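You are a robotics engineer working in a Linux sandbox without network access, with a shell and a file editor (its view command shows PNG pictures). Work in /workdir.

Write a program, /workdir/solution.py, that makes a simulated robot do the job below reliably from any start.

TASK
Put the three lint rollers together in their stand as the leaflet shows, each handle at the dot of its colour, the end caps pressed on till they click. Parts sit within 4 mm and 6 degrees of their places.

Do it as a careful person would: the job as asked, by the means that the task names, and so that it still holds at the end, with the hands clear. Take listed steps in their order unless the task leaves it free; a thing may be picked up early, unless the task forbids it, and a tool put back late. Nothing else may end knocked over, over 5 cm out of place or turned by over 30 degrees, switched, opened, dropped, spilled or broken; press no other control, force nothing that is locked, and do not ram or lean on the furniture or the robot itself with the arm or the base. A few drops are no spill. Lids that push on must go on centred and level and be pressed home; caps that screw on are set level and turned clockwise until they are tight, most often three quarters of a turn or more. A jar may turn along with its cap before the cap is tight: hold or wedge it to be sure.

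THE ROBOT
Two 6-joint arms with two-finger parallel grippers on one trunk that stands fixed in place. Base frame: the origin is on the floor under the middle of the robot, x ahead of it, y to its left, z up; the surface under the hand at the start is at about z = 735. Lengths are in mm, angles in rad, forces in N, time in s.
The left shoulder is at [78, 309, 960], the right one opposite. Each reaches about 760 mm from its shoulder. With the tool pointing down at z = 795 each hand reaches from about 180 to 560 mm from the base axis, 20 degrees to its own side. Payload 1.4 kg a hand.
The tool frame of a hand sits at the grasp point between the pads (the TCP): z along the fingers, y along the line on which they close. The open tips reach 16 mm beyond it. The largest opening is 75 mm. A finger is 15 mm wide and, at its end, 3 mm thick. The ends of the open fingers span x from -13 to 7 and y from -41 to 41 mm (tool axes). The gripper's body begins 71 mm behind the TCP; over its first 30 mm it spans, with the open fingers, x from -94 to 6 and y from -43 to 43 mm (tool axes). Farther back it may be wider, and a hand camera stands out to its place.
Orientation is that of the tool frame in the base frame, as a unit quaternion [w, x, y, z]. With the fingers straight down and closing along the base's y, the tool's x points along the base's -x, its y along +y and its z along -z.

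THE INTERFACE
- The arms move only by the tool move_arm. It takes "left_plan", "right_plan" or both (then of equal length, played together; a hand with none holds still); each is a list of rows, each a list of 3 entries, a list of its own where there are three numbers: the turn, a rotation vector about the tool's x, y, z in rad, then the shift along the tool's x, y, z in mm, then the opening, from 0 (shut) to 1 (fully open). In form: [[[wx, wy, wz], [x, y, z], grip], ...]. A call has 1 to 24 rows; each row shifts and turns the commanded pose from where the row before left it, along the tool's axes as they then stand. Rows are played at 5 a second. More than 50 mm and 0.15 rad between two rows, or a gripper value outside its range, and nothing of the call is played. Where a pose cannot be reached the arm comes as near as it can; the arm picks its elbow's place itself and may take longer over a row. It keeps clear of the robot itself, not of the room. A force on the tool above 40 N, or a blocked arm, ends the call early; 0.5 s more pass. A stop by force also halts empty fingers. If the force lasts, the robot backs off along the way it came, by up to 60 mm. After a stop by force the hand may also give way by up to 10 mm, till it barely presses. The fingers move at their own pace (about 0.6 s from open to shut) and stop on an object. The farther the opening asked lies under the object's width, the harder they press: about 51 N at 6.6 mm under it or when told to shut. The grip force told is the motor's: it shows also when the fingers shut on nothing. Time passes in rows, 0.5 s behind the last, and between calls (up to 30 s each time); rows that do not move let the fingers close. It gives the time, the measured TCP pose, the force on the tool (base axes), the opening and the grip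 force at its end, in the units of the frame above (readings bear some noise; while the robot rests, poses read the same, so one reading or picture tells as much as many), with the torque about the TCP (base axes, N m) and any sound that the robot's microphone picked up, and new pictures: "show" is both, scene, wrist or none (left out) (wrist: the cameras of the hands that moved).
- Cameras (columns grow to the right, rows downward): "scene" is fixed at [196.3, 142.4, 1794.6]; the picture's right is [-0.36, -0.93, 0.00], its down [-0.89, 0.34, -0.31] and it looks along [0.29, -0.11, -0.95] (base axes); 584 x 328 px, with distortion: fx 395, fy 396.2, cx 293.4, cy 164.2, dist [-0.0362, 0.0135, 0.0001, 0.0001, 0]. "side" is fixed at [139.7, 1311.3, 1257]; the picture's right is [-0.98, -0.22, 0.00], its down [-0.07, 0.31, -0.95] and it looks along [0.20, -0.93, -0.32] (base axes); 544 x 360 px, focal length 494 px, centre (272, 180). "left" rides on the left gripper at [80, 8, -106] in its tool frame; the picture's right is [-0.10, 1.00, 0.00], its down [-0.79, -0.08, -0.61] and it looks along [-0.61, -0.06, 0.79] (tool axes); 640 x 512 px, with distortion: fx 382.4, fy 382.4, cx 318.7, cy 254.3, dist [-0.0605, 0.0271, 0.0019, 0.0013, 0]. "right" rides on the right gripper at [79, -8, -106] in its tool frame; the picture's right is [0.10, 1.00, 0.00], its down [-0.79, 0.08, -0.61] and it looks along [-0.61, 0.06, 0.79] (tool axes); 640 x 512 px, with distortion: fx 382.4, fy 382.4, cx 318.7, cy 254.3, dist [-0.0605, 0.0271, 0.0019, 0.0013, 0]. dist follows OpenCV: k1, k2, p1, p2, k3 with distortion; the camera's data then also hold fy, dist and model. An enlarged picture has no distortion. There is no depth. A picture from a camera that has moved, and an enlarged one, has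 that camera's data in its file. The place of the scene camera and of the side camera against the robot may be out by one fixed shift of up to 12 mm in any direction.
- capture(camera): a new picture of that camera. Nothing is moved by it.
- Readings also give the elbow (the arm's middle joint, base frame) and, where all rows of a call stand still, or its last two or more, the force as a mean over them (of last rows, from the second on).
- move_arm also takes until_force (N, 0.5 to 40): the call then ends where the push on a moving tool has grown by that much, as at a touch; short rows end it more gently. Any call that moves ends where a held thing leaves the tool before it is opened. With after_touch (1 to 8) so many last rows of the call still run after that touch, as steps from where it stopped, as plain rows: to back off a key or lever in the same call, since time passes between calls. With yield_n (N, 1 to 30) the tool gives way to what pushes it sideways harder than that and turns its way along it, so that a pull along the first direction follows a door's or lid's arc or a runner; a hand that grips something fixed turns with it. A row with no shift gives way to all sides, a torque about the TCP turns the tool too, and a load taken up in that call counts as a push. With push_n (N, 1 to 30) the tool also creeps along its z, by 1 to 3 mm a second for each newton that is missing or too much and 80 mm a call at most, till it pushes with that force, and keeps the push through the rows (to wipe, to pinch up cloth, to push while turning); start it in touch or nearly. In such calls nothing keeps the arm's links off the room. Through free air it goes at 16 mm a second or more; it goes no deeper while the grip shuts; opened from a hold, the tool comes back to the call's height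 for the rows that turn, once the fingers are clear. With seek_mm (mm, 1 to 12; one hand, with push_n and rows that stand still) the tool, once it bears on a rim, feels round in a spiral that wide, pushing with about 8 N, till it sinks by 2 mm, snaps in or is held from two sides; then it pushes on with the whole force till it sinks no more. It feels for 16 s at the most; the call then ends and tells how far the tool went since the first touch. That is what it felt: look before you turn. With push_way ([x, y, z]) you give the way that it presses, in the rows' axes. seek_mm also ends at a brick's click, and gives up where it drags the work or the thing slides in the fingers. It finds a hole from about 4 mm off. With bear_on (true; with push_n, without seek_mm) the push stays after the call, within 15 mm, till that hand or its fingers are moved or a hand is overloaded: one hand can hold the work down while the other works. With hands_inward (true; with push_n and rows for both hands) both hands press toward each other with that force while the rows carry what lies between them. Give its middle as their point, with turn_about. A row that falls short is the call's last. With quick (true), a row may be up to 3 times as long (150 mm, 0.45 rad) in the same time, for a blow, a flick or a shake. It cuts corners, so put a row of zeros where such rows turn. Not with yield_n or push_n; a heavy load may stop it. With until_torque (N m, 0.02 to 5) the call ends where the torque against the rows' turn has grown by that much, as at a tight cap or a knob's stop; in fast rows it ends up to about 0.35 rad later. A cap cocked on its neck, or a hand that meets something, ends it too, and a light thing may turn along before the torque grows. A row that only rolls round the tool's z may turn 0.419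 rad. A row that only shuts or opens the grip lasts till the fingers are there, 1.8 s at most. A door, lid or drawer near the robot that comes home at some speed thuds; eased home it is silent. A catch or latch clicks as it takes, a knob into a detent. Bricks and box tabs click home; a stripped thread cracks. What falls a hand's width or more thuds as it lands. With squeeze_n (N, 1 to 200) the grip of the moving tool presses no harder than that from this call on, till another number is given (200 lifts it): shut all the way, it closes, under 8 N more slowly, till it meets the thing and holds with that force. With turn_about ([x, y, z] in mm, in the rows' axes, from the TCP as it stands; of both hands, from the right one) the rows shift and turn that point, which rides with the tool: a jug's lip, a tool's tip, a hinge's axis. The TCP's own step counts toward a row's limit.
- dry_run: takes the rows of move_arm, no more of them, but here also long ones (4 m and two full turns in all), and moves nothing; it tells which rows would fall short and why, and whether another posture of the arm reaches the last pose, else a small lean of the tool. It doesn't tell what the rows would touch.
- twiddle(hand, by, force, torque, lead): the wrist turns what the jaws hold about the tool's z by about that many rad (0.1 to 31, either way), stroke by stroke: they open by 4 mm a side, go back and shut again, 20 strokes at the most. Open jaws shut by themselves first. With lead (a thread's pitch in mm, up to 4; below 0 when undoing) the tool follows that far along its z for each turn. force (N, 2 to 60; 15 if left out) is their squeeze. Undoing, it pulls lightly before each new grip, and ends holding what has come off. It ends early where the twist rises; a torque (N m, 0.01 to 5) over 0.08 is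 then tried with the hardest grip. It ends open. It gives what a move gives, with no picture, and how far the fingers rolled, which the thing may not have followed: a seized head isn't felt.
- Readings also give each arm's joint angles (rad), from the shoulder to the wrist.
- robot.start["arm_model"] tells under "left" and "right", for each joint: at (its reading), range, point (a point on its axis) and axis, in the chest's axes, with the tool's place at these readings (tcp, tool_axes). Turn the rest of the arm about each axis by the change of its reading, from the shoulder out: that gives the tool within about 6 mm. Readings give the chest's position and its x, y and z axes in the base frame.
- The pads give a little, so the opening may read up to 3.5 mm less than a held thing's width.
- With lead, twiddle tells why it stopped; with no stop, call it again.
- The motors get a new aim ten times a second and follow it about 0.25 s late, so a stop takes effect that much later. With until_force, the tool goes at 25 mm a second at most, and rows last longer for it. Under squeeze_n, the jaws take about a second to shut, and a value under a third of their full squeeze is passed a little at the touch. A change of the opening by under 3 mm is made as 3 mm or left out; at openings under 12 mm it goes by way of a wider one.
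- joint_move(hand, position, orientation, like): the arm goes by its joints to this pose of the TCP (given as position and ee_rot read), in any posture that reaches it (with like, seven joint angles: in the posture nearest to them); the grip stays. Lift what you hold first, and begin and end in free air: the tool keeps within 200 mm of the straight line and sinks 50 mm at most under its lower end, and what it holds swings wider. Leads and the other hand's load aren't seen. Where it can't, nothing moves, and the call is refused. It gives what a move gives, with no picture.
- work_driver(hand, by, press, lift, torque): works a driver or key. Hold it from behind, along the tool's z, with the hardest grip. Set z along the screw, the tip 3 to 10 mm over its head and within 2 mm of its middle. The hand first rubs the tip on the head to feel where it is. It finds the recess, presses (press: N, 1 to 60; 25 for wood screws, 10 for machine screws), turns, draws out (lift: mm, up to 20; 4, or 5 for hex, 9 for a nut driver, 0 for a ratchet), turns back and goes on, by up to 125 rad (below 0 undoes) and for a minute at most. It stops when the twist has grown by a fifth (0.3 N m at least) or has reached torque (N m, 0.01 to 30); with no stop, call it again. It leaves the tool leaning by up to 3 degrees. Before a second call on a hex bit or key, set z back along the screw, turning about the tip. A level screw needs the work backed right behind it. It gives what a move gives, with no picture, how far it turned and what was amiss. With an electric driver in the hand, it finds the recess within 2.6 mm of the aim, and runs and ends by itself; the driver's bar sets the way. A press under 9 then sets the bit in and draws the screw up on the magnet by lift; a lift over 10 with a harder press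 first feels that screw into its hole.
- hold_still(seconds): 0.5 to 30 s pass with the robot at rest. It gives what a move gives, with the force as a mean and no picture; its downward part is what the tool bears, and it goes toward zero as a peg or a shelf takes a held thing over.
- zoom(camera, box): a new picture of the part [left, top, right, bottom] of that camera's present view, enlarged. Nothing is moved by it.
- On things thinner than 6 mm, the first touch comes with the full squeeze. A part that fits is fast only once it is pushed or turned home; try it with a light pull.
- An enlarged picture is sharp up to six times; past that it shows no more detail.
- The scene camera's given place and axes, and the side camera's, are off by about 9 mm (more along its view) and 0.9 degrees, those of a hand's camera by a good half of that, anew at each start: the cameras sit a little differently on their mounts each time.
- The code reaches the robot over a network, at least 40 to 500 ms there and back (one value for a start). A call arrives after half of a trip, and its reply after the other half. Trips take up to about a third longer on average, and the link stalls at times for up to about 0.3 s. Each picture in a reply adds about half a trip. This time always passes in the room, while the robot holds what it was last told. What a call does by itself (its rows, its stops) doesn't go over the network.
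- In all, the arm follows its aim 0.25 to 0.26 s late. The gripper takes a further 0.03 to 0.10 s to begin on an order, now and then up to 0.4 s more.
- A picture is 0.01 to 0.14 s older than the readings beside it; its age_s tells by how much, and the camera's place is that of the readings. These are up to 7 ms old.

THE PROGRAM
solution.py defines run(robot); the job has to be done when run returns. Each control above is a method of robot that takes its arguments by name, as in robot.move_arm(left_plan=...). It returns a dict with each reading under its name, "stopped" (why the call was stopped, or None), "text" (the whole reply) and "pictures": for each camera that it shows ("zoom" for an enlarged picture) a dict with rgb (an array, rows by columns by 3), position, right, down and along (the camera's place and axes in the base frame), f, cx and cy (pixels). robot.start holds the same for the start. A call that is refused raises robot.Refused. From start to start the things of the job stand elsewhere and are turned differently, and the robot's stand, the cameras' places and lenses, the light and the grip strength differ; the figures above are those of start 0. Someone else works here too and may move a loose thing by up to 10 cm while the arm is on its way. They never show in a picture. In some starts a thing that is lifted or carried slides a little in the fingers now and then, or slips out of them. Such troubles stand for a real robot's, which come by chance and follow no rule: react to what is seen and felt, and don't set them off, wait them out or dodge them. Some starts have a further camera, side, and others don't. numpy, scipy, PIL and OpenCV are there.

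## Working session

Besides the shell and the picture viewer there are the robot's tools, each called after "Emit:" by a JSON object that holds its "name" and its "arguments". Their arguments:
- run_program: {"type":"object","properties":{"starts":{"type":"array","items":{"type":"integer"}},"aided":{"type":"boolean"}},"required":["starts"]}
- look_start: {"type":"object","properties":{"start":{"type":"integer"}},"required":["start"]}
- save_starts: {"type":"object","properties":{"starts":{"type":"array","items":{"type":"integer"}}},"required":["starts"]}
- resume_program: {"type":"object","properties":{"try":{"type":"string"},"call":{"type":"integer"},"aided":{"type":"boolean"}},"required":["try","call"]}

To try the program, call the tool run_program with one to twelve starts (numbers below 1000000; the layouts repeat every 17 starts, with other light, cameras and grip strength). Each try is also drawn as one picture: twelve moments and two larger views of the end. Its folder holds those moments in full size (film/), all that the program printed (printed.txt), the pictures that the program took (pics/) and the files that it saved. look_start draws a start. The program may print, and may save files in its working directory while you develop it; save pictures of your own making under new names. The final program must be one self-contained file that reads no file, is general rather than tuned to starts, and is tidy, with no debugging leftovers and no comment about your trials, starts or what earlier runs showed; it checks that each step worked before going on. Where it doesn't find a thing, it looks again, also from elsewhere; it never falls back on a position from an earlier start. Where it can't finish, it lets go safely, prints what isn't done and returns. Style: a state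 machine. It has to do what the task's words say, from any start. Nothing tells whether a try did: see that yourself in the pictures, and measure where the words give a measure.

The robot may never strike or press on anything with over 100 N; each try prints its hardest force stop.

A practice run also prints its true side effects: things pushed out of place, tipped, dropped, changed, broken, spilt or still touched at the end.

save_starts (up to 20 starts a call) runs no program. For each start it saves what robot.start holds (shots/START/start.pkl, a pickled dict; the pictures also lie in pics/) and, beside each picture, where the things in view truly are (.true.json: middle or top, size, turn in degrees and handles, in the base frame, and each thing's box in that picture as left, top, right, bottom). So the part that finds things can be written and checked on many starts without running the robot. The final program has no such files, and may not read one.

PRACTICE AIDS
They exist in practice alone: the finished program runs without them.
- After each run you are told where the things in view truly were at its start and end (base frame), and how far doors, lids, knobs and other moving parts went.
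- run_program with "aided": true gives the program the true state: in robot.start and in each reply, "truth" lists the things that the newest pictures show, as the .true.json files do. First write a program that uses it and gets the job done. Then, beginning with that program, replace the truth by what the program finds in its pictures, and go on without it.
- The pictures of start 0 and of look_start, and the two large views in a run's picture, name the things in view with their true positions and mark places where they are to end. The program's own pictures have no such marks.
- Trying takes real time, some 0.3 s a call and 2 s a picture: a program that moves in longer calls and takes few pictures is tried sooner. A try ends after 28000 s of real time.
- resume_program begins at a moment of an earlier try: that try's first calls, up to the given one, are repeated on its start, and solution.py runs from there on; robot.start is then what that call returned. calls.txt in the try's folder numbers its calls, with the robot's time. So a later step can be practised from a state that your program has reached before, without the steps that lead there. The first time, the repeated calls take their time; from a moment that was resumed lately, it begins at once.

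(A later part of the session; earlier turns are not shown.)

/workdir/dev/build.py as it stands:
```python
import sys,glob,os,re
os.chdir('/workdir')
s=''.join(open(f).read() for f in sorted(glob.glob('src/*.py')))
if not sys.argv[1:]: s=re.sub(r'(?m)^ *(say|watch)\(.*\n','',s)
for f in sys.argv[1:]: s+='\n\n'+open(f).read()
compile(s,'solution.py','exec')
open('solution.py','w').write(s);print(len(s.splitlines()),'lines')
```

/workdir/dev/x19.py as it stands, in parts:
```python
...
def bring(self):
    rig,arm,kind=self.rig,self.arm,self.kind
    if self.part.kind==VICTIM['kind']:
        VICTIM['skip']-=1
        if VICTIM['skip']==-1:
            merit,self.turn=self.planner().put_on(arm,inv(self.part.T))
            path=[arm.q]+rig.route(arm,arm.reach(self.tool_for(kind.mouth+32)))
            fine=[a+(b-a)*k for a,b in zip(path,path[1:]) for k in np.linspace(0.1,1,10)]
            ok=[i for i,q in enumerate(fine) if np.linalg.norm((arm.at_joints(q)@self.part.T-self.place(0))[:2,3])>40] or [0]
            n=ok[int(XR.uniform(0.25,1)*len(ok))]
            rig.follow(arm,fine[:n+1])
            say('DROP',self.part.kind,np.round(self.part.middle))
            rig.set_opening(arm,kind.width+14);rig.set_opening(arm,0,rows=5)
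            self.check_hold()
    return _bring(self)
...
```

```bash
cd /workdir && python3 dev/build.py && cp solution.py tmp/solution_057.py; for d in runs/057_*; do echo "== $d"; awk '/^DROP/{print; f=1} /TROUBLE/{print} f&&/^   find/{print} f&&/^   plan/&&c++<4{print}' $d/dev.txt | cut -c1-130 | uniq | head -14; done
```

```text
1870 lines
== runs/057_start1024
DROP spool [303. 395. 836.]
   find spool0 False [303. 395. 837.] [0.94 0.7  0.64 0.64 0.63]
   find spool0 True [354. 495. 750.] [1.   0.95 0.86 0.67 0.67]
   plan spool2 [297. -17. 776.] 44.25 left pitch 15 yaw -68  cpu 1.89
   plan spool0 [355. 497. 750.] 16.11 left pitch -20 yaw 2 [364.   1. 738.] cpu 0.25
   plan spool0 [365.   1. 775.] 44.90 left pitch 22 yaw -44  cpu 2.15
   plan refill0 [452.  14. 773.] 44.94 left pitch 22 yaw -36  cpu 2.18
!!!! TROUBLE a cap is not where it was
   find cap2 True [414.  20. 741.] [0.94 0.71 0.67 0.52 0.48]
== runs/057_start1025
DROP spool [204. 496. 847.]
   find spool0 False [205. 497. 849.] [0.56 0.46 0.45 0.43 0.42]
   find spool0 False [205. 497. 849.] [0.59 0.59 0.58 0.49 0.48]
   find spool0 False [205. 497. 849.] [0.55 0.52 0.47 0.44 0.33]
   find spool0 False [205. 497. 849.] [0.49 0.48 0.47 0.43 0.35]
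   find spool0 False [205. 497. 849.] [0.61 0.59 0.57 0.54 0.53]
   find spool0 False [205. 497. 849.] [0.78 0.57 0.54 0.47 0.47]
   find spool0 False [205. 497. 849.] [0.72 0.59 0.53 0.51 0.5 ]
   find spool0 False [205. 497. 849.] [0.58 0.51 0.29 0.17 0.  ]
   find spool0 False [205. 497. 849.] [0.49 0.15 0.   0.   0.  ]
   find spool0 False [205. 497. 849.] [0.65 0.58 0.58 0.54 0.52]
   find spool0 False [205. 497. 849.] [0.62 0.58 0.52 0.48 0.46]
   find spool0 False [205. 497. 849.] [0.63 0.59 0.45 0.   0.  ]
   find spool0 False [205. 497. 848.] [0.62 0.56 0.54 0.5  0.5 ]
== runs/057_start1026
DROP refill [269. 194. 852.]
   find leaflet0 True [193.  10. 866.] [0.98]
   find refill0 False [269. 195. 852.] [0.66 0.48 0.47 0.46 0.46]
   find refill0 False [269. 195. 852.] [0.91 0.71 0.47 0.31 0.3 ]
   find refill0 False [269. 195. 852.] [0.5  0.39 0.36 0.31 0.29]
   find refill0 False [269. 195. 852.] [0.87 0.79 0.67 0.63 0.57]
   find refill0 False [269. 195. 852.] [0. 0. 0. 0. 0.]
   find refill0 False [269. 195. 852.] [0.62 0.5  0.47 0.43 0.42]
   find refill0 False [269. 195. 852.] [0.56 0.48 0.42 0.42 0.39]
   find refill0 False [269. 195. 852.] [0.74 0.68 0.65 0.51 0.49]
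   find refill0 False [269. 195. 852.] [0.73 0.66 0.63 0.62 0.61]
   find refill0 False [269. 195. 852.] [1.   0.61 0.55 0.53 0.47]
   find refill0 False [269. 195. 852.] [0.95 0.53 0.52 0.52 0.51]
   find refill0 False [269. 195. 852.] [0.48 0.47 0.44 0.44 0.42]
== runs/057_start1027
!!!! TROUBLE no light hold on the rod
DROP spool [ 505.  218. 1032.]
   find spool0 True [456. 129. 750.] [0.92 0.56 0.5  0.49 0.49]
   plan spool1 [358. -98. 774.] 43.24 left pitch 30 yaw -123  cpu 1.47
   plan spool0 [456. 130. 750.] 29.11 left pitch 8 yaw 48 [436. 375. 754.] cpu 2.38
   plan spool0 [425. 337. 750.] 28.35 left pitch -28 yaw -102 [368. -64. 738.] cpu 0.39
   plan spool0 [368. -63. 775.] 37.76 left pitch 38 yaw -65  cpu 1.59
== runs/057_start1028
DROP spool [406. -63. 901.]
   find spool1 True [458. -18. 750.] [0.95 0.75 0.66 0.64 0.58]
   plan spool1 [458. -18. 750.] 26.43 right pitch 46 yaw 36 [354. 249. 754.] cpu 3.21
   plan spool1 [458. -18. 750.] 28.60 right pitch 46 yaw 36 [316. -66. 754.] cpu 3.02
   plan spool1 [309. -28. 750.] 28.92 left pitch 46 yaw -84 [369. 223. 735.] cpu 0.36
   plan spool1 [369. 223. 774.] 40.08 left pitch 38 yaw -64  cpu 1.57
== runs/057_start1029
!!!! TROUBLE the handle has slipped out of the fingers
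!!!! TROUBLE the left arm was stopped on its way: stopped in row 7 (left hand): the held thing left the tool; the commanded pose i
DROP refill [436. -94. 862.]
   find refill0 True [399. -30. 754.] [0.97 0.69 0.69 0.67 0.55]
   plan refill1 [415.   5. 773.] 36.39 left pitch 15 yaw 55  cpu 2.61
   plan refill0 [399. -30. 754.] 26.87 right pitch -28 yaw -216 [326.  13. 735.] cpu 0.48
   plan refill0 [399. -30. 754.] 28.65 right pitch -28 yaw -216 [340.  17. 735.] cpu 0.45
   plan refill0 [341.  14. 773.] 41.30 left pitch 22 yaw -61  cpu 2.50
!!!! TROUBLE the left arm was stopped on its way: stopped in row 8 (left hand): the held thing left the tool; the commanded pose i
   find cap0 True [364.  40. 742.] [0.88 0.78 0.72 0.56 0.53]
== runs/057_start1030
!!!! TROUBLE the handle has slipped out of the fingers
DROP spool [316. 343. 856.]
   find spool2 True [397. 305. 750.] [0.74 0.59 0.44 0.37 0.36]
   plan spool0 [301. 476. 774.] 42.72 left pitch 30 yaw -14  cpu 1.05
   plan spool2 [397. 305. 750.] 30.88 left pitch 38 yaw 10 [393. 216. 754.] cpu 1.73
   plan spool2 [397. 177. 750.] 23.29 right pitch 46 yaw -260 [424.  12. 735.] cpu 0.28
   plan spool2 [396. 177. 750.] 23.66 right pitch 46 yaw -260 [409.   4. 735.] cpu 0.33
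== runs/057_start1031
!!!! TROUBLE a handle is not where it was
DROP refill [270. 132. 873.]
   find refill1 True [218. 140. 754.] [0.99 0.83 0.77 0.69 0.67]
   plan refill2 [337. -24. 773.] 45.09 left pitch 15 yaw -49  cpu 2.35
   plan refill0 [ 470. -147.  772.] 40.66 left pitch 30 yaw -48  cpu 1.32
   plan refill1 [218. 140. 754.] 24.55 left pitch -20 yaw -11 [321. -78. 754.] cpu 2.51
   plan refill1 [344. -45. 754.] 19.15 left pitch 30 yaw -132 [ 321. -127.  738.] cpu 0.46
== runs/057_start1032
DROP refill [459. -17. 840.]
   find refill0 False [459. -17. 840.] [0.7  0.69 0.65 0.55 0.55]
   find refill0 False [459. -17. 840.] [0.94 0.62 0.44 0.32 0.31]
   find refill0 False [459. -17. 840.] [0.74 0.72 0.63 0.48 0.47]
   find refill0 True [506. -46. 754.] [0.87 0.65 0.64 0.6  0.59]
   plan refill1 [348. -94. 773.] 42.09 left pitch 22 yaw -54  cpu 2.22
   plan refill0 [508. -48. 754.] 21.55 right pitch 46 yaw -33 [357.   3. 735.] cpu 0.34
   plan refill0 [508. -48. 754.] 22.09 right pitch 46 yaw -33 [355.  -4. 735.] cpu 0.38
   plan refill0 [353.  -4. 773.] 40.77 left pitch 30 yaw -46  cpu 2.23
== runs/057_start1033
DROP spool [ 340.  229. 1054.]
   find spool2 True [264. 156. 750.] [0.92 0.71 0.55 0.55 0.54]
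   plan spool1 [240. 158. 775.] 32.96 left pitch 22 yaw -88  cpu 1.80
   plan spool2 [264. 156. 750.] 41.95 right pitch 8 yaw -265 [438.  69. 754.] cpu 4.09
   plan spool2 [271. 157. 750.] 40.69 right pitch 8 yaw -267 [447.  37. 754.] cpu 4.77
!!!! TROUBLE the right arm was stopped on its way: stopped in row 3 (right hand): the held thing left the tool; the commanded pose
   find spool2 False [412.  55. 777.] [1.   0.57 0.54 0.54 0.53]
   find spool2 False [412.  55. 777.] [0.95 0.92 0.5  0.43 0.37]
   find spool2 False [412.  55. 777.] [0.7  0.62 0.55 0.51 0.51]
   find spool2 False [412.  55. 777.] [0.83 0.72 0.55 0.37 0.36]
   find spool2 True [405.  31. 750.] [0.97 0.56 0.28 0.   0.  ]
   plan spool2 [405.  31. 750.] 8.09 left pitch 30 yaw -46 [265. 177. 741.] cpu 0.42
!!!! TROUBLE the left arm was stopped on its way: stopped in row 7 (left hand): the held thing left the tool; the commanded pose i
   find refill2 True [278. 120. 773.] [0.81 0.53 0.53 0.52 0.52]
== runs/057_start1034
DROP spool [283.  26. 863.]
   find spool2 True [335.  87. 750.] [0.96 0.74 0.63 0.4  0.35]
   plan spool2 [335.  87. 750.] -inf None   cpu 1.11
!!!! TROUBLE there is no way to take a spool
   plan spool2 [335.  87. 750.] -inf None   cpu 1.12
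!!!! TROUBLE there is no way to take a spool
   plan spool2 [335.  87. 750.] -inf None   cpu 1.19
!!!! TROUBLE there is no way to take a spool
   plan spool2 [335.  87. 750.] -inf None   cpu 1.21
!!!! TROUBLE there is no way to take a spool
== runs/057_start1035
!!!! TROUBLE a handle is not where it was
DROP spool [288. 112. 903.]
   find spool2 False [288. 112. 903.] [0.97 0.7  0.59 0.57 0.57]
   find spool2 True [389.  57. 750.] [0.96 0.94 0.5  0.5  0.49]
   plan spool1 [342. 287. 775.] 43.04 left pitch 30 yaw -53  cpu 1.33
   plan spool0 [451. -75. 775.] 45.70 left pitch 22 yaw -44  cpu 1.54
   plan spool2 [388.  55. 750.] 24.79 left pitch 8 yaw -33 [ 344. -124.  754.] cpu 7.89
!!!! TROUBLE the spool has slipped out of the fingers
   find spool2 False [387.  57. 784.] [1.   0.72 0.65 0.59 0.59]
   find spool2 True [386.  49. 750.] [0.96 0.65 0.65 0.65 0.59]
   plan spool2 [386.  49. 750.] 10.49 right pitch -20 yaw -38 [411. -76. 738.] cpu 0.40
```

```bash
cd /workdir && sed -e "s/^VICTIM=.*/VICTIMS={'cap':{int(XR.integers(2)),2+int(XR.integers(2))},'handle':{int(XR.integers(3))}};COUNT={'cap':-1,'handle':-1}/" -e "s/if self.part.kind==VICTIM\['kind'\]:/if self.part.kind in VICTIMS:/" -e "s/VICTIM\['skip'\]-=1/COUNT[self.part.kind]+=1/" -e "s/if VICTIM\['skip'\]==-1:/if COUNT[self.part.kind] in VICTIMS[self.part.kind]:/" -e "s/XR.uniform(0.25,1)/XR.uniform(0,1)/" dev/x19.py > dev/x20.py && cat dev/x20.py && python3 dev/build.py dev/log.py dev/x20.py
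```

```text
# experiment: one spool or refill is let fall on its way to the stand, to exercise the recovery
XR=np.random.default_rng()
VICTIMS={'cap':{int(XR.integers(2)),2+int(XR.integers(2))},'handle':{int(XR.integers(3))}};COUNT={'cap':-1,'handle':-1}
_bring=Job.bring
def bring(self):
    rig,arm,kind=self.rig,self.arm,self.kind
    if self.part.kind in VICTIMS:
        COUNT[self.part.kind]+=1
        if COUNT[self.part.kind] in VICTIMS[self.part.kind]:
            merit,self.turn=self.planner().put_on(arm,inv(self.part.T))
            path=[arm.q]+rig.route(arm,arm.reach(self.tool_for(kind.mouth+32)))
            fine=[a+(b-a)*k for a,b in zip(path,path[1:]) for k in np.linspace(0.1,1,10)]
            ok=[i for i,q in enumerate(fine) if np.linalg.norm((arm.at_joints(q)@self.part.T-self.place(0))[:2,3])>40] or [0]
            n=ok[int(XR.uniform(0,1)*len(ok))]
            rig.follow(arm,fine[:n+1])
            say('DROP',self.part.kind,np.round(self.part.middle))
            rig.set_opening(arm,kind.width+14);rig.set_opening(arm,0,rows=5)
            self.check_hold()
    return _bring(self)
Job.bring=bring
2062 lines
```

Emit:
{"name": "run_program", "arguments": {"starts": [1036,1037,1038,1039,1040,1041,1042,1043,1044,1045,1046,1047], "aided": true}}

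```text
start 1036: the program ran to its end; ended at 1617 s after 851 calls; force stops 0; side effects: none; picture: runs/058_start1036/film.png
truly, at the start (base frame, mm): roller stand middle [351.0, 170.0, 758.0], turned 85.0 degrees; red roller handle middle [370.0, 405.0, 744.0], turned -86.0 degrees; roller spool middle [201.0, 351.0, 774.0], turned 69.0 degrees; sticky refill middle [259.0, 272.0, 772.0], turned 11.0 degrees; yellow roller handle middle [360.0, 469.0, 744.0], turned -93.0 degrees; roller spool middle [448.0, 83.0, 774.0], turned -94.0 degrees; sticky refill middle [404.0, -138.0, 772.0], turned 16.0 degrees; blue roller handle middle [349.0, 341.0, 744.0], turned -95.0 degrees; roller spool middle [401.0, -5.0, 774.0], turned 180.0 degrees; sticky refill middle [230.0, 152.0, 772.0], turned 84.0 degrees; roller end cap middle [293.0, -5.0, 741.0], turned 157.0 degrees; roller end cap middle [212.0, 41.0, 741.0], turned -164.0 degrees; roller end cap middle [286.0, -144.0, 741.0], turned -161.0 degrees; pot lid middle [275.0, -250.0, 740.0], turned -90.0 degrees; pot lid middle [350.0, -250.0, 740.0], turned -90.0 degrees; conditioner bottle middle [430.0, -240.0, 774.0], turned -96.0 degrees
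truly, at the end (base frame, mm): roller stand middle [351.0, 170.0, 758.0], turned 85.0 degrees; red roller handle middle [336.0, 99.0, 828.0], turned -96.0 degrees; roller spool middle [349.0, 243.0, 864.0], turned -7.0 degrees; sticky refill middle [335.0, 99.0, 865.0], turned 57.0 degrees; yellow roller handle middle [343.0, 170.0, 828.0], turned -95.0 degrees; roller spool middle [335.0, 99.0, 864.0], turned -85.0 degrees; sticky refill middle [344.0, 169.0, 865.0], turned -56.0 degrees; blue roller handle middle [349.0, 243.0, 828.0], turned -95.0 degrees; roller spool middle [343.0, 169.0, 864.0], turned -173.0 degrees; sticky refill middle [349.0, 242.0, 865.0], turned 123.0 degrees; roller end cap middle [343.0, 170.0, 911.0], turned 130.0 degrees; roller end cap middle [336.0, 99.0, 911.0], turned -51.0 degrees; roller end cap middle [349.0, 243.0, 911.0], turned 18.0 degrees; toothbrush handle middle [260.0, -610.0, 770.0], turned -90.0 degrees; lip balm middle [255.0, -680.0, 766.0], turned -90.0 degrees; night cream pot middle [255.0, -463.0, 750.0], turned -90.0 degrees
Trouble: the handle has slipped out of the fingers
Trouble: the left arm was stopped on its way: stopped in row 7 (left hand): the held thing left the tool; the commanded pose is now the measured one
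Trouble: a pose is out of the right arm's reach
Trouble: the cap has slipped out of the fingers
Trouble: the cap has slipped out of the fingers
All three rollers are together in their stand.

start 1037: the program ran to its end; ended at 1047 s after 693 calls; force stops 0; side effects: none; picture: runs/058_start1037/film.png
truly, at the start (base frame, mm): roller stand middle [540.0, 132.0, 758.0], turned 100.0 degrees; red roller handle middle [515.0, 408.0, 744.0], turned -90.0 degrees; roller spool middle [437.0, 156.0, 774.0], turned 160.0 degrees; sticky refill middle [397.0, -48.0, 772.0], turned -113.0 degrees; yellow roller handle middle [511.0, 469.0, 744.0], turned -86.0 degrees; roller spool middle [402.0, 247.0, 774.0], turned 26.0 degrees; sticky refill middle [356.0, -174.0, 772.0], turned -139.0 degrees; blue roller handle middle [489.0, 330.0, 744.0], turned -80.0 degrees; roller spool middle [485.0, -71.0, 774.0], turned 125.0 degrees; sticky refill middle [651.0, -180.0, 772.0], turned 52.0 degrees; roller end cap middle [428.0, 74.0, 741.0], turned -88.0 degrees; roller end cap middle [356.0, 47.0, 741.0], turned 1.0 degrees; roller end cap middle [563.0, -147.0, 741.0], turned 170.0 degrees; pot lid middle [425.0, -250.0, 740.0], turned -90.0 degrees; bottle cap middle [425.0, -320.0, 747.0], turned -90.0 degrees; pot lid middle [500.0, -250.0, 740.0], turned -90.0 degrees
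truly, at the end (base frame, mm): roller stand middle [540.0, 132.0, 758.0], turned 100.0 degrees; red roller handle middle [544.0, 61.0, 828.0], turned -80.0 degrees; roller spool middle [545.0, 60.0, 864.0], turned 137.0 degrees; sticky refill middle [544.0, 59.0, 865.0], turned -43.0 degrees; yellow roller handle middle [532.0, 132.0, 828.0], turned -80.0 degrees; roller spool middle [533.0, 132.0, 864.0], turned 18.0 degrees; sticky refill middle [521.0, 201.0, 865.0], turned -82.0 degrees; blue roller handle middle [520.0, 202.0, 828.0], turned -80.0 degrees; roller spool middle [521.0, 202.0, 864.0], turned 150.0 degrees; sticky refill middle [533.0, 132.0, 865.0], turned 109.0 degrees; roller end cap middle [544.0, 61.0, 911.0], turned -78.0 degrees; roller end cap middle [532.0, 132.0, 911.0], turned 86.0 degrees; roller end cap middle [520.0, 202.0, 911.0], turned -173.0 degrees; toothbrush handle middle [410.0, -610.0, 770.0], turned -90.0 degrees; lip balm middle [405.0, -680.0, 766.0], turned -90.0 degrees; night cream pot middle [405.0, -463.0, 750.0], turned -90.0 degrees
truly, parts that move: light switch rocker turns from -7 (shut) to 7 (open) degrees: 7 at the start, 7 to 7 on the way, 7 at the end
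Trouble: the handle has slipped out of the fingers
Trouble: the cap has slipped out of the fingers
Trouble: the cap has slipped out of the fingers
All three rollers are together in their stand.

start 1038: the program ran to its end; ended at 1167 s after 697 calls; force stops 0; side effects: none; picture: runs/058_start1038/film.png
truly, at the start (base frame, mm): roller stand middle [373.0, 239.0, 758.0], turned 107.0 degrees; red roller handle middle [489.0, 460.0, 744.0], turned -90.0 degrees; roller spool middle [265.0, 407.0, 774.0], turned -128.0 degrees; sticky refill middle [519.0, -129.0, 772.0], turned 146.0 degrees; yellow roller handle middle [374.0, 517.0, 744.0], turned -94.0 degrees; roller spool middle [483.0, 261.0, 774.0], turned 14.0 degrees; sticky refill middle [241.0, -60.0, 772.0], turned -10.0 degrees; blue roller handle middle [401.0, 398.0, 744.0], turned -92.0 degrees; roller spool middle [426.0, 74.0, 774.0], turned -22.0 degrees; sticky refill middle [482.0, -4.0, 772.0], turned 2.0 degrees; roller end cap middle [260.0, 11.0, 741.0], turned 116.0 degrees; roller end cap middle [380.0, 3.0, 741.0], turned -63.0 degrees; roller end cap middle [398.0, -104.0, 741.0], turned -89.0 degrees; pot lid middle [325.0, -200.0, 740.0], turned -90.0 degrees; pot lid middle [400.0, -200.0, 740.0], turned -90.0 degrees; bottle cap middle [325.0, -270.0, 747.0], turned -90.0 degrees
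truly, at the end (base frame, mm): roller stand middle [373.0, 239.0, 758.0], turned 107.0 degrees; red roller handle middle [385.0, 168.0, 828.0], turned -73.0 degrees; roller spool middle [345.0, 306.0, 864.0], turned 163.0 degrees; sticky refill middle [346.0, 307.0, 865.0], turned 168.0 degrees; yellow roller handle middle [364.0, 237.0, 828.0], turned -73.0 degrees; roller spool middle [385.0, 168.0, 864.0], turned 49.0 degrees; sticky refill middle [364.0, 237.0, 865.0], turned 21.0 degrees; blue roller handle middle [345.0, 306.0, 828.0], turned -73.0 degrees; roller spool middle [364.0, 237.0, 864.0], turned -15.0 degrees; sticky refill middle [385.0, 168.0, 865.0], turned 19.0 degrees; roller end cap middle [364.0, 237.0, 911.0], turned -43.0 degrees; roller end cap middle [385.0, 168.0, 911.0], turned -47.0 degrees; roller end cap middle [345.0, 306.0, 911.0], turned -89.0 degrees; toothbrush handle middle [310.0, -560.0, 770.0], turned -90.0 degrees; lip balm middle [305.0, -630.0, 766.0], turned -90.0 degrees; night cream pot middle [305.0, -413.0, 750.0], turned -90.0 degrees
Trouble: the handle has slipped out of the fingers
Trouble: the cap has slipped out of the fingers
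Trouble: the cap has slipped out of the fingers
All three rollers are together in their stand.

start 1039: the program ran to its end; ended at 1559 s after 1214 calls; force stops 0; side effects: none; picture: runs/058_start1039/film.png
truly, at the start (base frame, mm): roller stand middle [557.0, 119.0, 758.0], turned -89.0 degrees; red roller handle middle [497.0, 352.0, 744.0], turned -92.0 degrees; roller spool middle [595.0, -44.0, 774.0], turned 9.0 degrees; sticky refill middle [537.0, -119.0, 772.0], turned 90.0 degrees; yellow roller handle middle [507.0, 416.0, 744.0], turned -95.0 degrees; roller spool middle [427.0, 141.0, 774.0], turned 32.0 degrees; sticky refill middle [368.0, -54.0, 772.0], turned -88.0 degrees; blue roller handle middle [528.0, 278.0, 744.0], turned -94.0 degrees; roller spool middle [387.0, 59.0, 774.0], turned -170.0 degrees; sticky refill middle [479.0, -183.0, 772.0], turned -22.0 degrees; roller end cap middle [477.0, -17.0, 741.0], turned -172.0 degrees; roller end cap middle [456.0, -93.0, 741.0], turned -105.0 degrees; roller end cap middle [379.0, -228.0, 741.0], turned -66.0 degrees; pot lid middle [425.0, -300.0, 740.0], turned -90.0 degrees; bottle cap middle [425.0, -370.0, 747.0], turned -90.0 degrees; pot lid middle [500.0, -300.0, 740.0], turned -90.0 degrees
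truly, at the end (base frame, mm): roller stand middle [557.0, 119.0, 758.0], turned -89.0 degrees; red roller handle middle [563.0, 191.0, 828.0], turned -89.0 degrees; roller spool middle [565.0, 119.0, 864.0], turned 12.0 degrees; sticky refill middle [564.0, 190.0, 865.0], turned 134.0 degrees; yellow roller handle middle [565.0, 120.0, 828.0], turned -89.0 degrees; roller spool middle [563.0, 191.0, 864.0], turned 35.0 degrees; sticky refill middle [565.0, 120.0, 865.0], turned 33.0 degrees; blue roller handle middle [566.0, 48.0, 828.0], turned -89.0 degrees; roller spool middle [566.0, 48.0, 864.0], turned -124.0 degrees; sticky refill middle [567.0, 48.0, 865.0], turned 38.0 degrees; roller end cap middle [565.0, 120.0, 911.0], turned 167.0 degrees; roller end cap middle [563.0, 191.0, 911.0], turned -74.0 degrees; roller end cap middle [566.0, 48.0, 911.0], turned -10.0 degrees; night cream pot middle [405.0, -513.0, 750.0], turned -90.0 degrees; toothbrush handle middle [410.0, -660.0, 770.0], turned -90.0 degrees; lip balm middle [405.0, -730.0, 766.0], turned -90.0 degrees
Trouble: the handle does not go on
Trouble: the handle is not seen in the fingers
Trouble: the handle is not seen in the fingers
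Trouble: the handle does not go on
Trouble: the handle does not go on
Trouble: the cap has slipped out of the fingers
Trouble: the cap has slipped out of the fingers
All three rollers are together in their stand.

start 1040: the program ran to its end; ended at 1345 s after 1034 calls; force stops 0; side effects: none; picture: runs/058_start1040/film.png
truly, at the start (base frame, mm): roller stand middle [485.0, 210.0, 758.0], turned -90.0 degrees; red roller handle middle [477.0, 458.0, 744.0], turned -91.0 degrees; roller spool middle [399.0, 320.0, 774.0], turned 65.0 degrees; sticky refill middle [395.0, 225.0, 772.0], turned 161.0 degrees; yellow roller handle middle [477.0, 524.0, 744.0], turned -91.0 degrees; roller spool middle [559.0, 260.0, 774.0], turned -91.0 degrees; sticky refill middle [438.0, -97.0, 772.0], turned 146.0 degrees; blue roller handle middle [477.0, 387.0, 744.0], turned -87.0 degrees; roller spool middle [311.0, 189.0, 774.0], turned 163.0 degrees; sticky refill middle [611.0, -146.0, 772.0], turned -160.0 degrees; roller end cap middle [399.0, 143.0, 741.0], turned 32.0 degrees; roller end cap middle [312.0, 72.0, 741.0], turned 119.0 degrees; roller end cap middle [359.0, -53.0, 741.0], turned -33.0 degrees; pot lid middle [375.0, -200.0, 740.0], turned -90.0 degrees; bottle cap middle [375.0, -270.0, 747.0], turned -90.0 degrees; pot lid middle [450.0, -200.0, 740.0], turned -90.0 degrees
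truly, at the end (base frame, mm): roller stand middle [485.0, 210.0, 758.0], turned -90.0 degrees; red roller handle middle [493.0, 282.0, 828.0], turned -90.0 degrees; roller spool middle [493.0, 209.0, 864.0], turned 57.0 degrees; sticky refill middle [493.0, 281.0, 865.0], turned 161.0 degrees; yellow roller handle middle [493.0, 209.0, 828.0], turned -90.0 degrees; roller spool middle [493.0, 281.0, 864.0], turned -29.0 degrees; sticky refill middle [493.0, 208.0, 865.0], turned 162.0 degrees; blue roller handle middle [493.0, 138.0, 828.0], turned -90.0 degrees; roller spool middle [493.0, 139.0, 864.0], turned -139.0 degrees; sticky refill middle [493.0, 139.0, 865.0], turned -87.0 degrees; roller end cap middle [462.0, 286.0, 787.0], turned 48.0 degrees; roller end cap middle [493.0, 282.0, 911.0], turned -166.0 degrees; roller end cap middle [493.0, 209.0, 911.0], turned 11.0 degrees; toothbrush handle middle [360.0, -560.0, 770.0], turned -90.0 degrees; lip balm middle [355.0, -630.0, 766.0], turned -90.0 degrees; night cream pot middle [355.0, -413.0, 750.0], turned -90.0 degrees
Trouble: no light hold on the rod
Trouble: the handle has slipped out of the fingers
Trouble: the cap has slipped out of the fingers
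Trouble: there is no way to take a cap
Trouble: there is no way to take a cap
Trouble: there is no way to take a cap
Trouble: there is no way to take a cap
Trouble: there is no way to take a cap
Trouble: there is no way to take a cap
Trouble: there is no way to take a cap
Trouble: there is no way to take a cap
Trouble: there is no way to take a cap
Not done: cap of roller 3

start 1041: the program ran to its end; ended at 1700 s after 1050 calls; force stops 0; side effects: none; picture: runs/058_start1041/film.png
truly, at the start (base frame, mm): roller stand middle [460.0, 251.0, 758.0], turned 43.0 degrees; red roller handle middle [496.0, 460.0, 744.0], turned -93.0 degrees; roller spool middle [302.0, 287.0, 774.0], turned -22.0 degrees; sticky refill middle [479.0, -69.0, 772.0], turned 29.0 degrees; yellow roller handle middle [487.0, 518.0, 744.0], turned -93.0 degrees; roller spool middle [321.0, 405.0, 774.0], turned 117.0 degrees; sticky refill middle [536.0, 0.0, 772.0], turned -102.0 degrees; blue roller handle middle [468.0, 395.0, 744.0], turned -91.0 degrees; roller spool middle [297.0, -14.0, 774.0], turned -30.0 degrees; sticky refill middle [452.0, 18.0, 772.0], turned 136.0 degrees; roller end cap middle [456.0, 108.0, 741.0], turned 179.0 degrees; roller end cap middle [332.0, 58.0, 741.0], turned -19.0 degrees; roller end cap middle [389.0, -75.0, 741.0], turned 51.0 degrees; pot lid middle [375.0, -200.0, 740.0], turned -90.0 degrees; pot lid middle [450.0, -200.0, 740.0], turned -90.0 degrees; bottle cap middle [375.0, -270.0, 747.0], turned -90.0 degrees
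truly, at the end (base frame, mm): roller stand middle [460.0, 251.0, 758.0], turned 43.0 degrees; red roller handle middle [402.0, 207.0, 828.0], turned -137.0 degrees; roller spool middle [402.0, 207.0, 864.0], turned -105.0 degrees; sticky refill middle [506.0, 306.0, 865.0], turned 75.0 degrees; yellow roller handle middle [454.0, 256.0, 828.0], turned 43.0 degrees; roller spool middle [455.0, 256.0, 864.0], turned 72.0 degrees; sticky refill middle [455.0, 257.0, 865.0], turned -63.0 degrees; blue roller handle middle [507.0, 306.0, 828.0], turned -137.0 degrees; roller spool middle [507.0, 306.0, 864.0], turned 56.0 degrees; sticky refill middle [402.0, 208.0, 865.0], turned 149.0 degrees; roller end cap middle [507.0, 306.0, 911.0], turned 40.0 degrees; roller end cap middle [402.0, 207.0, 911.0], turned 54.0 degrees; roller end cap middle [454.0, 256.0, 911.0], turned 78.0 degrees; toothbrush handle middle [360.0, -560.0, 770.0], turned -90.0 degrees; lip balm middle [355.0, -630.0, 766.0], turned -90.0 degrees; night cream pot middle [355.0, -413.0, 750.0], turned -90.0 degrees
truly, parts that move: light switch rocker turns from -7 (shut) to 7 (open) degrees: 7 at the start, 7 to 7 on the way, 7 at the end
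Trouble: the handle has slipped out of the fingers
Trouble: the fingers did not close on the handle
Trouble: a handle is not where it was
Trouble: the cap has slipped out of the fingers
Trouble: the cap has slipped out of the fingers
All three rollers are together in their stand.

start 1042: the program ran to its end; ended at 1929 s after 860 calls; force stops 0; side effects: roller handle1 on the floor; picture: runs/058_start1042/film.png
truly, at the start (base frame, mm): roller stand middle [399.0, 223.0, 758.0], turned -90.0 degrees; red roller handle middle [341.0, 451.0, 744.0], turned -90.0 degrees; roller spool middle [193.0, 484.0, 774.0], turned -105.0 degrees; sticky refill middle [290.0, 278.0, 772.0], turned -137.0 degrees; yellow roller handle middle [322.0, 521.0, 744.0], turned -95.0 degrees; roller spool middle [422.0, -1.0, 774.0], turned -83.0 degrees; sticky refill middle [332.0, 38.0, 772.0], turned 0.0 degrees; blue roller handle middle [319.0, 376.0, 744.0], turned -93.0 degrees; roller spool middle [238.0, 208.0, 774.0], turned -45.0 degrees; sticky refill middle [446.0, -72.0, 772.0], turned -31.0 degrees; roller end cap middle [307.0, 109.0, 741.0], turned -158.0 degrees; roller end cap middle [233.0, 38.0, 741.0], turned -67.0 degrees; roller end cap middle [238.0, -137.0, 741.0], turned -16.0 degrees; pot lid middle [275.0, -200.0, 740.0], turned -90.0 degrees; pot lid middle [350.0, -200.0, 740.0], turned -90.0 degrees; conditioner bottle middle [430.0, -190.0, 774.0], turned -96.0 degrees
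truly, at the end (base frame, mm): roller stand middle [399.0, 223.0, 758.0], turned -90.0 degrees; red roller handle middle [407.0, 294.0, 828.0], turned -90.0 degrees; roller spool middle [193.0, 484.0, 774.0], turned -105.0 degrees; sticky refill middle [406.0, 295.0, 865.0], turned -62.0 degrees; yellow roller handle middle [499.0, 619.0, 9.0], turned 143.0 degrees; roller spool middle [407.0, 150.0, 864.0], turned -61.0 degrees; sticky refill middle [407.0, 150.0, 865.0], turned 16.0 degrees; blue roller handle middle [408.0, 151.0, 828.0], turned -89.0 degrees; roller spool middle [407.0, 294.0, 864.0], turned 43.0 degrees; sticky refill middle [446.0, -72.0, 772.0], turned -31.0 degrees; roller end cap middle [287.0, 122.0, 741.0], turned -68.0 degrees; roller end cap middle [407.0, 294.0, 911.0], turned 23.0 degrees; roller end cap middle [408.0, 151.0, 911.0], turned 44.0 degrees; toothbrush handle middle [260.0, -560.0, 770.0], turned -90.0 degrees; lip balm middle [255.0, -630.0, 766.0], turned -90.0 degrees; night cream pot middle [255.0, -413.0, 750.0], turned -90.0 degrees
Trouble: the handle has slipped out of the fingers
Trouble: the cap has slipped out of the fingers
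Not done: handle of roller 2, spool of roller 2, refill of roller 2, cap of roller 2

start 1043: the program ran to its end; ended at 1459 s after 830 calls; force stops 0; side effects: none; picture: runs/058_start1043/film.png
truly, at the start (base frame, mm): roller stand middle [465.0, 294.0, 758.0], turned -79.0 degrees; red roller handle middle [410.0, 512.0, 744.0], turned -88.0 degrees; roller spool middle [269.0, 319.0, 774.0], turned 161.0 degrees; sticky refill middle [363.0, 127.0, 772.0], turned -70.0 degrees; yellow roller handle middle [418.0, 571.0, 744.0], turned -88.0 degrees; roller spool middle [315.0, -86.0, 774.0], turned 91.0 degrees; sticky refill middle [268.0, 178.0, 772.0], turned 119.0 degrees; blue roller handle middle [385.0, 457.0, 744.0], turned -90.0 degrees; roller spool middle [243.0, 424.0, 774.0], turned 145.0 degrees; sticky refill middle [455.0, 83.0, 772.0], turned 46.0 degrees; roller end cap middle [355.0, 261.0, 741.0], turned -94.0 degrees; roller end cap middle [462.0, 3.0, 741.0], turned -79.0 degrees; roller end cap middle [289.0, 70.0, 741.0], turned 115.0 degrees; pot lid middle [325.0, -150.0, 740.0], turned -90.0 degrees; pot lid middle [400.0, -150.0, 740.0], turned -90.0 degrees; conditioner bottle middle [480.0, -140.0, 774.0], turned -96.0 degrees
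truly, at the end (base frame, mm): roller stand middle [465.0, 294.0, 758.0], turned -79.0 degrees; red roller handle middle [459.0, 366.0, 828.0], turned -79.0 degrees; roller spool middle [459.0, 366.0, 864.0], turned 101.0 degrees; sticky refill middle [459.0, 365.0, 865.0], turned -30.0 degrees; yellow roller handle middle [473.0, 296.0, 828.0], turned -79.0 degrees; roller spool middle [486.0, 225.0, 864.0], turned 149.0 degrees; sticky refill middle [486.0, 225.0, 865.0], turned 161.0 degrees; blue roller handle middle [487.0, 225.0, 828.0], turned -78.0 degrees; roller spool middle [474.0, 296.0, 864.0], turned 35.0 degrees; sticky refill middle [473.0, 296.0, 865.0], turned 28.0 degrees; roller end cap middle [473.0, 296.0, 911.0], turned 61.0 degrees; roller end cap middle [487.0, 225.0, 911.0], turned -160.0 degrees; roller end cap middle [459.0, 366.0, 911.0], turned -158.0 degrees; lip balm middle [305.0, -580.0, 766.0], turned -90.0 degrees; toothbrush handle middle [310.0, -510.0, 770.0], turned -90.0 degrees; night cream pot middle [305.0, -363.0, 750.0], turned -90.0 degrees
Trouble: the handle has slipped out of the fingers
Trouble: the cap has slipped out of the fingers
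Trouble: the cap has slipped out of the fingers
All three rollers are together in their stand.

start 1044: the program ran to its end; ended at 2948 s after 1473 calls; force stops 1, the hardest at 40 N; side effects: none; picture: runs/058_start1044/film.png
truly, at the start (base frame, mm): roller stand middle [557.0, 196.0, 758.0], turned -82.0 degrees; red roller handle middle [480.0, 407.0, 744.0], turned -91.0 degrees; roller spool middle [448.0, 131.0, 774.0], turned 101.0 degrees; sticky refill middle [358.0, 126.0, 772.0], turned 24.0 degrees; yellow roller handle middle [527.0, 472.0, 744.0], turned -97.0 degrees; roller spool middle [382.0, 340.0, 774.0], turned 98.0 degrees; sticky refill middle [733.0, -119.0, 772.0], turned 77.0 degrees; blue roller handle middle [510.0, 347.0, 744.0], turned -89.0 degrees; roller spool middle [357.0, -97.0, 774.0], turned -43.0 degrees; sticky refill middle [440.0, -38.0, 772.0], turned -60.0 degrees; roller end cap middle [468.0, 39.0, 741.0], turned 105.0 degrees; roller end cap middle [383.0, 42.0, 741.0], turned 73.0 degrees; roller end cap middle [351.0, -165.0, 741.0], turned 85.0 degrees; pot lid middle [425.0, -250.0, 740.0], turned -90.0 degrees; bottle cap middle [425.0, -320.0, 747.0], turned -90.0 degrees; pot lid middle [500.0, -250.0, 740.0], turned -90.0 degrees
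truly, at the end (base frame, mm): roller stand middle [557.0, 196.0, 758.0], turned -82.0 degrees; red roller handle middle [555.0, 268.0, 828.0], turned -82.0 degrees; roller spool middle [555.0, 268.0, 864.0], turned 125.0 degrees; sticky refill middle [554.0, 268.0, 865.0], turned 47.0 degrees; yellow roller handle middle [564.0, 197.0, 828.0], turned -82.0 degrees; roller spool middle [565.0, 197.0, 864.0], turned 110.0 degrees; sticky refill middle [576.0, 127.0, 865.0], turned 117.0 degrees; blue roller handle middle [575.0, 126.0, 828.0], turned -82.0 degrees; roller spool middle [575.0, 126.0, 864.0], turned 54.0 degrees; sticky refill middle [564.0, 197.0, 865.0], turned 2.0 degrees; roller end cap middle [575.0, 126.0, 911.0], turned -107.0 degrees; roller end cap middle [555.0, 268.0, 911.0], turned 80.0 degrees; roller end cap middle [564.0, 197.0, 911.0], turned -177.0 degrees; toothbrush handle middle [410.0, -610.0, 770.0], turned -90.0 degrees; night cream pot middle [405.0, -463.0, 750.0], turned -90.0 degrees; lip balm middle [405.0, -680.0, 766.0], turned -90.0 degrees
Trouble: the handle has slipped out of the fingers
Trouble: no light hold on the rod
Trouble: the handle has slipped out of the fingers
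Trouble: a handle is not where it was
Trouble: no light hold on the rod
Trouble: the cap has slipped out of the fingers
Trouble: the cap has slipped out of the fingers
All three rollers are together in their stand.

start 1045: the program ran to its end; ended at 1444 s after 842 calls; force stops 0; side effects: none; picture: runs/058_start1045/film.png
truly, at the start (base frame, mm): roller stand middle [480.0, 132.0, 758.0], turned -96.0 degrees; red roller handle middle [476.0, 358.0, 744.0], turned -92.0 degrees; roller spool middle [309.0, 313.0, 774.0], turned -113.0 degrees; sticky refill middle [378.0, 124.0, 772.0], turned 101.0 degrees; yellow roller handle middle [482.0, 424.0, 744.0], turned -90.0 degrees; roller spool middle [312.0, 58.0, 774.0], turned 55.0 degrees; sticky refill middle [492.0, -166.0, 772.0], turned -2.0 degrees; blue roller handle middle [457.0, 294.0, 744.0], turned -92.0 degrees; roller spool middle [319.0, -148.0, 774.0], turned -83.0 degrees; sticky refill middle [517.0, -81.0, 772.0], turned 2.0 degrees; roller end cap middle [383.0, -85.0, 741.0], turned 58.0 degrees; roller end cap middle [421.0, -199.0, 741.0], turned 80.0 degrees; roller end cap middle [297.0, -243.0, 741.0], turned -12.0 degrees; pot lid middle [375.0, -300.0, 740.0], turned -90.0 degrees; pot lid middle [450.0, -300.0, 740.0], turned -90.0 degrees; bottle cap middle [375.0, -370.0, 747.0], turned -90.0 degrees
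truly, at the end (base frame, mm): roller stand middle [480.0, 132.0, 758.0], turned -96.0 degrees; red roller handle middle [495.0, 203.0, 828.0], turned -96.0 degrees; roller spool middle [488.0, 131.0, 864.0], turned -172.0 degrees; sticky refill middle [496.0, 202.0, 865.0], turned 94.0 degrees; yellow roller handle middle [488.0, 131.0, 828.0], turned -96.0 degrees; roller spool middle [495.0, 202.0, 864.0], turned 90.0 degrees; sticky refill middle [480.0, 61.0, 865.0], turned 37.0 degrees; blue roller handle middle [480.0, 60.0, 828.0], turned -96.0 degrees; roller spool middle [481.0, 60.0, 864.0], turned -15.0 degrees; sticky refill middle [488.0, 132.0, 865.0], turned 25.0 degrees; roller end cap middle [488.0, 131.0, 911.0], turned 112.0 degrees; roller end cap middle [495.0, 203.0, 911.0], turned 133.0 degrees; roller end cap middle [480.0, 60.0, 911.0], turned 97.0 degrees; toothbrush handle middle [360.0, -660.0, 770.0], turned -90.0 degrees; night cream pot middle [355.0, -513.0, 750.0], turned -90.0 degrees; lip balm middle [355.0, -730.0, 766.0], turned -90.0 degrees
truly, parts that move: light switch rocker turns from -7 (shut) to 7 (open) degrees: 7 at the start, 7 to 7 on the way, 7 at the end
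Trouble: the handle has slipped out of the fingers
Trouble: the handle has slipped out of the fingers
Trouble: the cap has slipped out of the fingers
Trouble: the cap has slipped out of the fingers
All three rollers are together in their stand.

start 1046: the program ran to its end; ended at 2384 s after 895 calls; force stops 0; side effects: roller handle1 on the floor; picture: runs/058_start1046/film.png
truly, at the start (base frame, mm): roller stand middle [443.0, 200.0, 758.0], turned -114.0 degrees; red roller handle middle [364.0, 452.0, 744.0], turned -92.0 degrees; roller spool middle [276.0, 213.0, 774.0], turned 118.0 degrees; sticky refill middle [479.0, 20.0, 772.0], turned -123.0 degrees; yellow roller handle middle [386.0, 512.0, 744.0], turned -92.0 degrees; roller spool middle [243.0, 12.0, 774.0], turned -140.0 degrees; sticky refill middle [409.0, 13.0, 772.0], turned 55.0 degrees; blue roller handle middle [328.0, 395.0, 744.0], turned -88.0 degrees; roller spool middle [318.0, 104.0, 774.0], turned 79.0 degrees; sticky refill middle [416.0, -137.0, 772.0], turned -139.0 degrees; roller end cap middle [248.0, 91.0, 741.0], turned 21.0 degrees; roller end cap middle [261.0, -56.0, 741.0], turned 144.0 degrees; roller end cap middle [379.0, -68.0, 741.0], turned -9.0 degrees; pot lid middle [325.0, -200.0, 740.0], turned -90.0 degrees; pot lid middle [400.0, -200.0, 740.0], turned -90.0 degrees; bottle cap middle [325.0, -270.0, 747.0], turned -90.0 degrees
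truly, at the end (base frame, mm): roller stand middle [443.0, 200.0, 758.0], turned -114.0 degrees; red roller handle middle [479.0, 263.0, 828.0], turned -114.0 degrees; roller spool middle [421.0, 131.0, 864.0], turned 155.0 degrees; sticky refill middle [479.0, 263.0, 865.0], turned -115.0 degrees; yellow roller handle middle [-164.0, 491.0, 9.0], turned 154.0 degrees; roller spool middle [243.0, 12.0, 774.0], turned -140.0 degrees; sticky refill middle [420.0, 131.0, 865.0], turned 62.0 degrees; blue roller handle middle [421.0, 131.0, 828.0], turned -114.0 degrees; roller spool middle [479.0, 263.0, 864.0], turned 146.0 degrees; sticky refill middle [416.0, -137.0, 772.0], turned -139.0 degrees; roller end cap middle [256.0, 93.0, 741.0], turned 58.0 degrees; roller end cap middle [421.0, 131.0, 911.0], turned -165.0 degrees; roller end cap middle [479.0, 263.0, 911.0], turned 57.0 degrees; toothbrush handle middle [310.0, -560.0, 770.0], turned -90.0 degrees; lip balm middle [305.0, -630.0, 766.0], turned -90.0 degrees; night cream pot middle [305.0, -413.0, 750.0], turned -90.0 degrees
Trouble: the handle has slipped out of the fingers
Trouble: the cap has slipped out of the fingers
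Not done: handle of roller 2, spool of roller 2, refill of roller 2, cap of roller 2

start 1047: the program ran to its end; ended at 1856 s after 891 calls; force stops 0; side effects: none; picture: runs/058_start1047/film.png
truly, at the start (base frame, mm): roller stand middle [503.0, 205.0, 758.0], turned -73.0 degrees; red roller handle middle [457.0, 456.0, 744.0], turned -93.0 degrees; roller spool middle [309.0, 345.0, 774.0], turned -5.0 degrees; sticky refill middle [552.0, 36.0, 772.0], turned -154.0 degrees; yellow roller handle middle [482.0, 521.0, 744.0], turned -90.0 degrees; roller spool middle [301.0, 476.0, 774.0], turned 71.0 degrees; sticky refill middle [322.0, -128.0, 772.0], turned -2.0 degrees; blue roller handle middle [480.0, 379.0, 744.0], turned -91.0 degrees; roller spool middle [305.0, 214.0, 774.0], turned -77.0 degrees; sticky refill middle [444.0, -70.0, 772.0], turned -167.0 degrees; roller end cap middle [319.0, 143.0, 741.0], turned 64.0 degrees; roller end cap middle [384.0, 92.0, 741.0], turned -33.0 degrees; roller end cap middle [355.0, -47.0, 741.0], turned -155.0 degrees; pot lid middle [375.0, -200.0, 740.0], turned -90.0 degrees; bottle cap middle [375.0, -270.0, 747.0], turned -90.0 degrees; pot lid middle [450.0, -200.0, 740.0], turned -90.0 degrees
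truly, at the end (base frame, mm): roller stand middle [503.0, 205.0, 758.0], turned -73.0 degrees; red roller handle middle [489.0, 276.0, 828.0], turned -73.0 degrees; roller spool middle [532.0, 138.0, 864.0], turned 42.0 degrees; sticky refill middle [490.0, 275.0, 865.0], turned -153.0 degrees; yellow roller handle middle [552.0, 273.0, 790.0], turned -54.0 degrees; roller spool middle [301.0, 476.0, 774.0], turned 71.0 degrees; sticky refill middle [322.0, -128.0, 772.0], turned -2.0 degrees; blue roller handle middle [532.0, 138.0, 828.0], turned -73.0 degrees; roller spool middle [490.0, 276.0, 864.0], turned -39.0 degrees; sticky refill middle [531.0, 138.0, 865.0], turned -136.0 degrees; roller end cap middle [532.0, 138.0, 911.0], turned 128.0 degrees; roller end cap middle [489.0, 276.0, 911.0], turned -1.0 degrees; roller end cap middle [358.0, -50.0, 741.0], turned -156.0 degrees; toothbrush handle middle [360.0, -560.0, 770.0], turned -90.0 degrees; lip balm middle [355.0, -630.0, 766.0], turned -90.0 degrees; night cream pot middle [355.0, -413.0, 750.0], turned -90.0 degrees
Trouble: the handle is not seen in the fingers
Trouble: the left arm was stopped on its way: stopped in row 4 (left hand): the held thing left the tool; the commanded pose is now the measured one
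Trouble: the cap has slipped out of the fingers
Trouble: the cap has slipped out of the fingers
Not done: handle of roller 2, spool of roller 2, refill of roller 2, cap of roller 2
```

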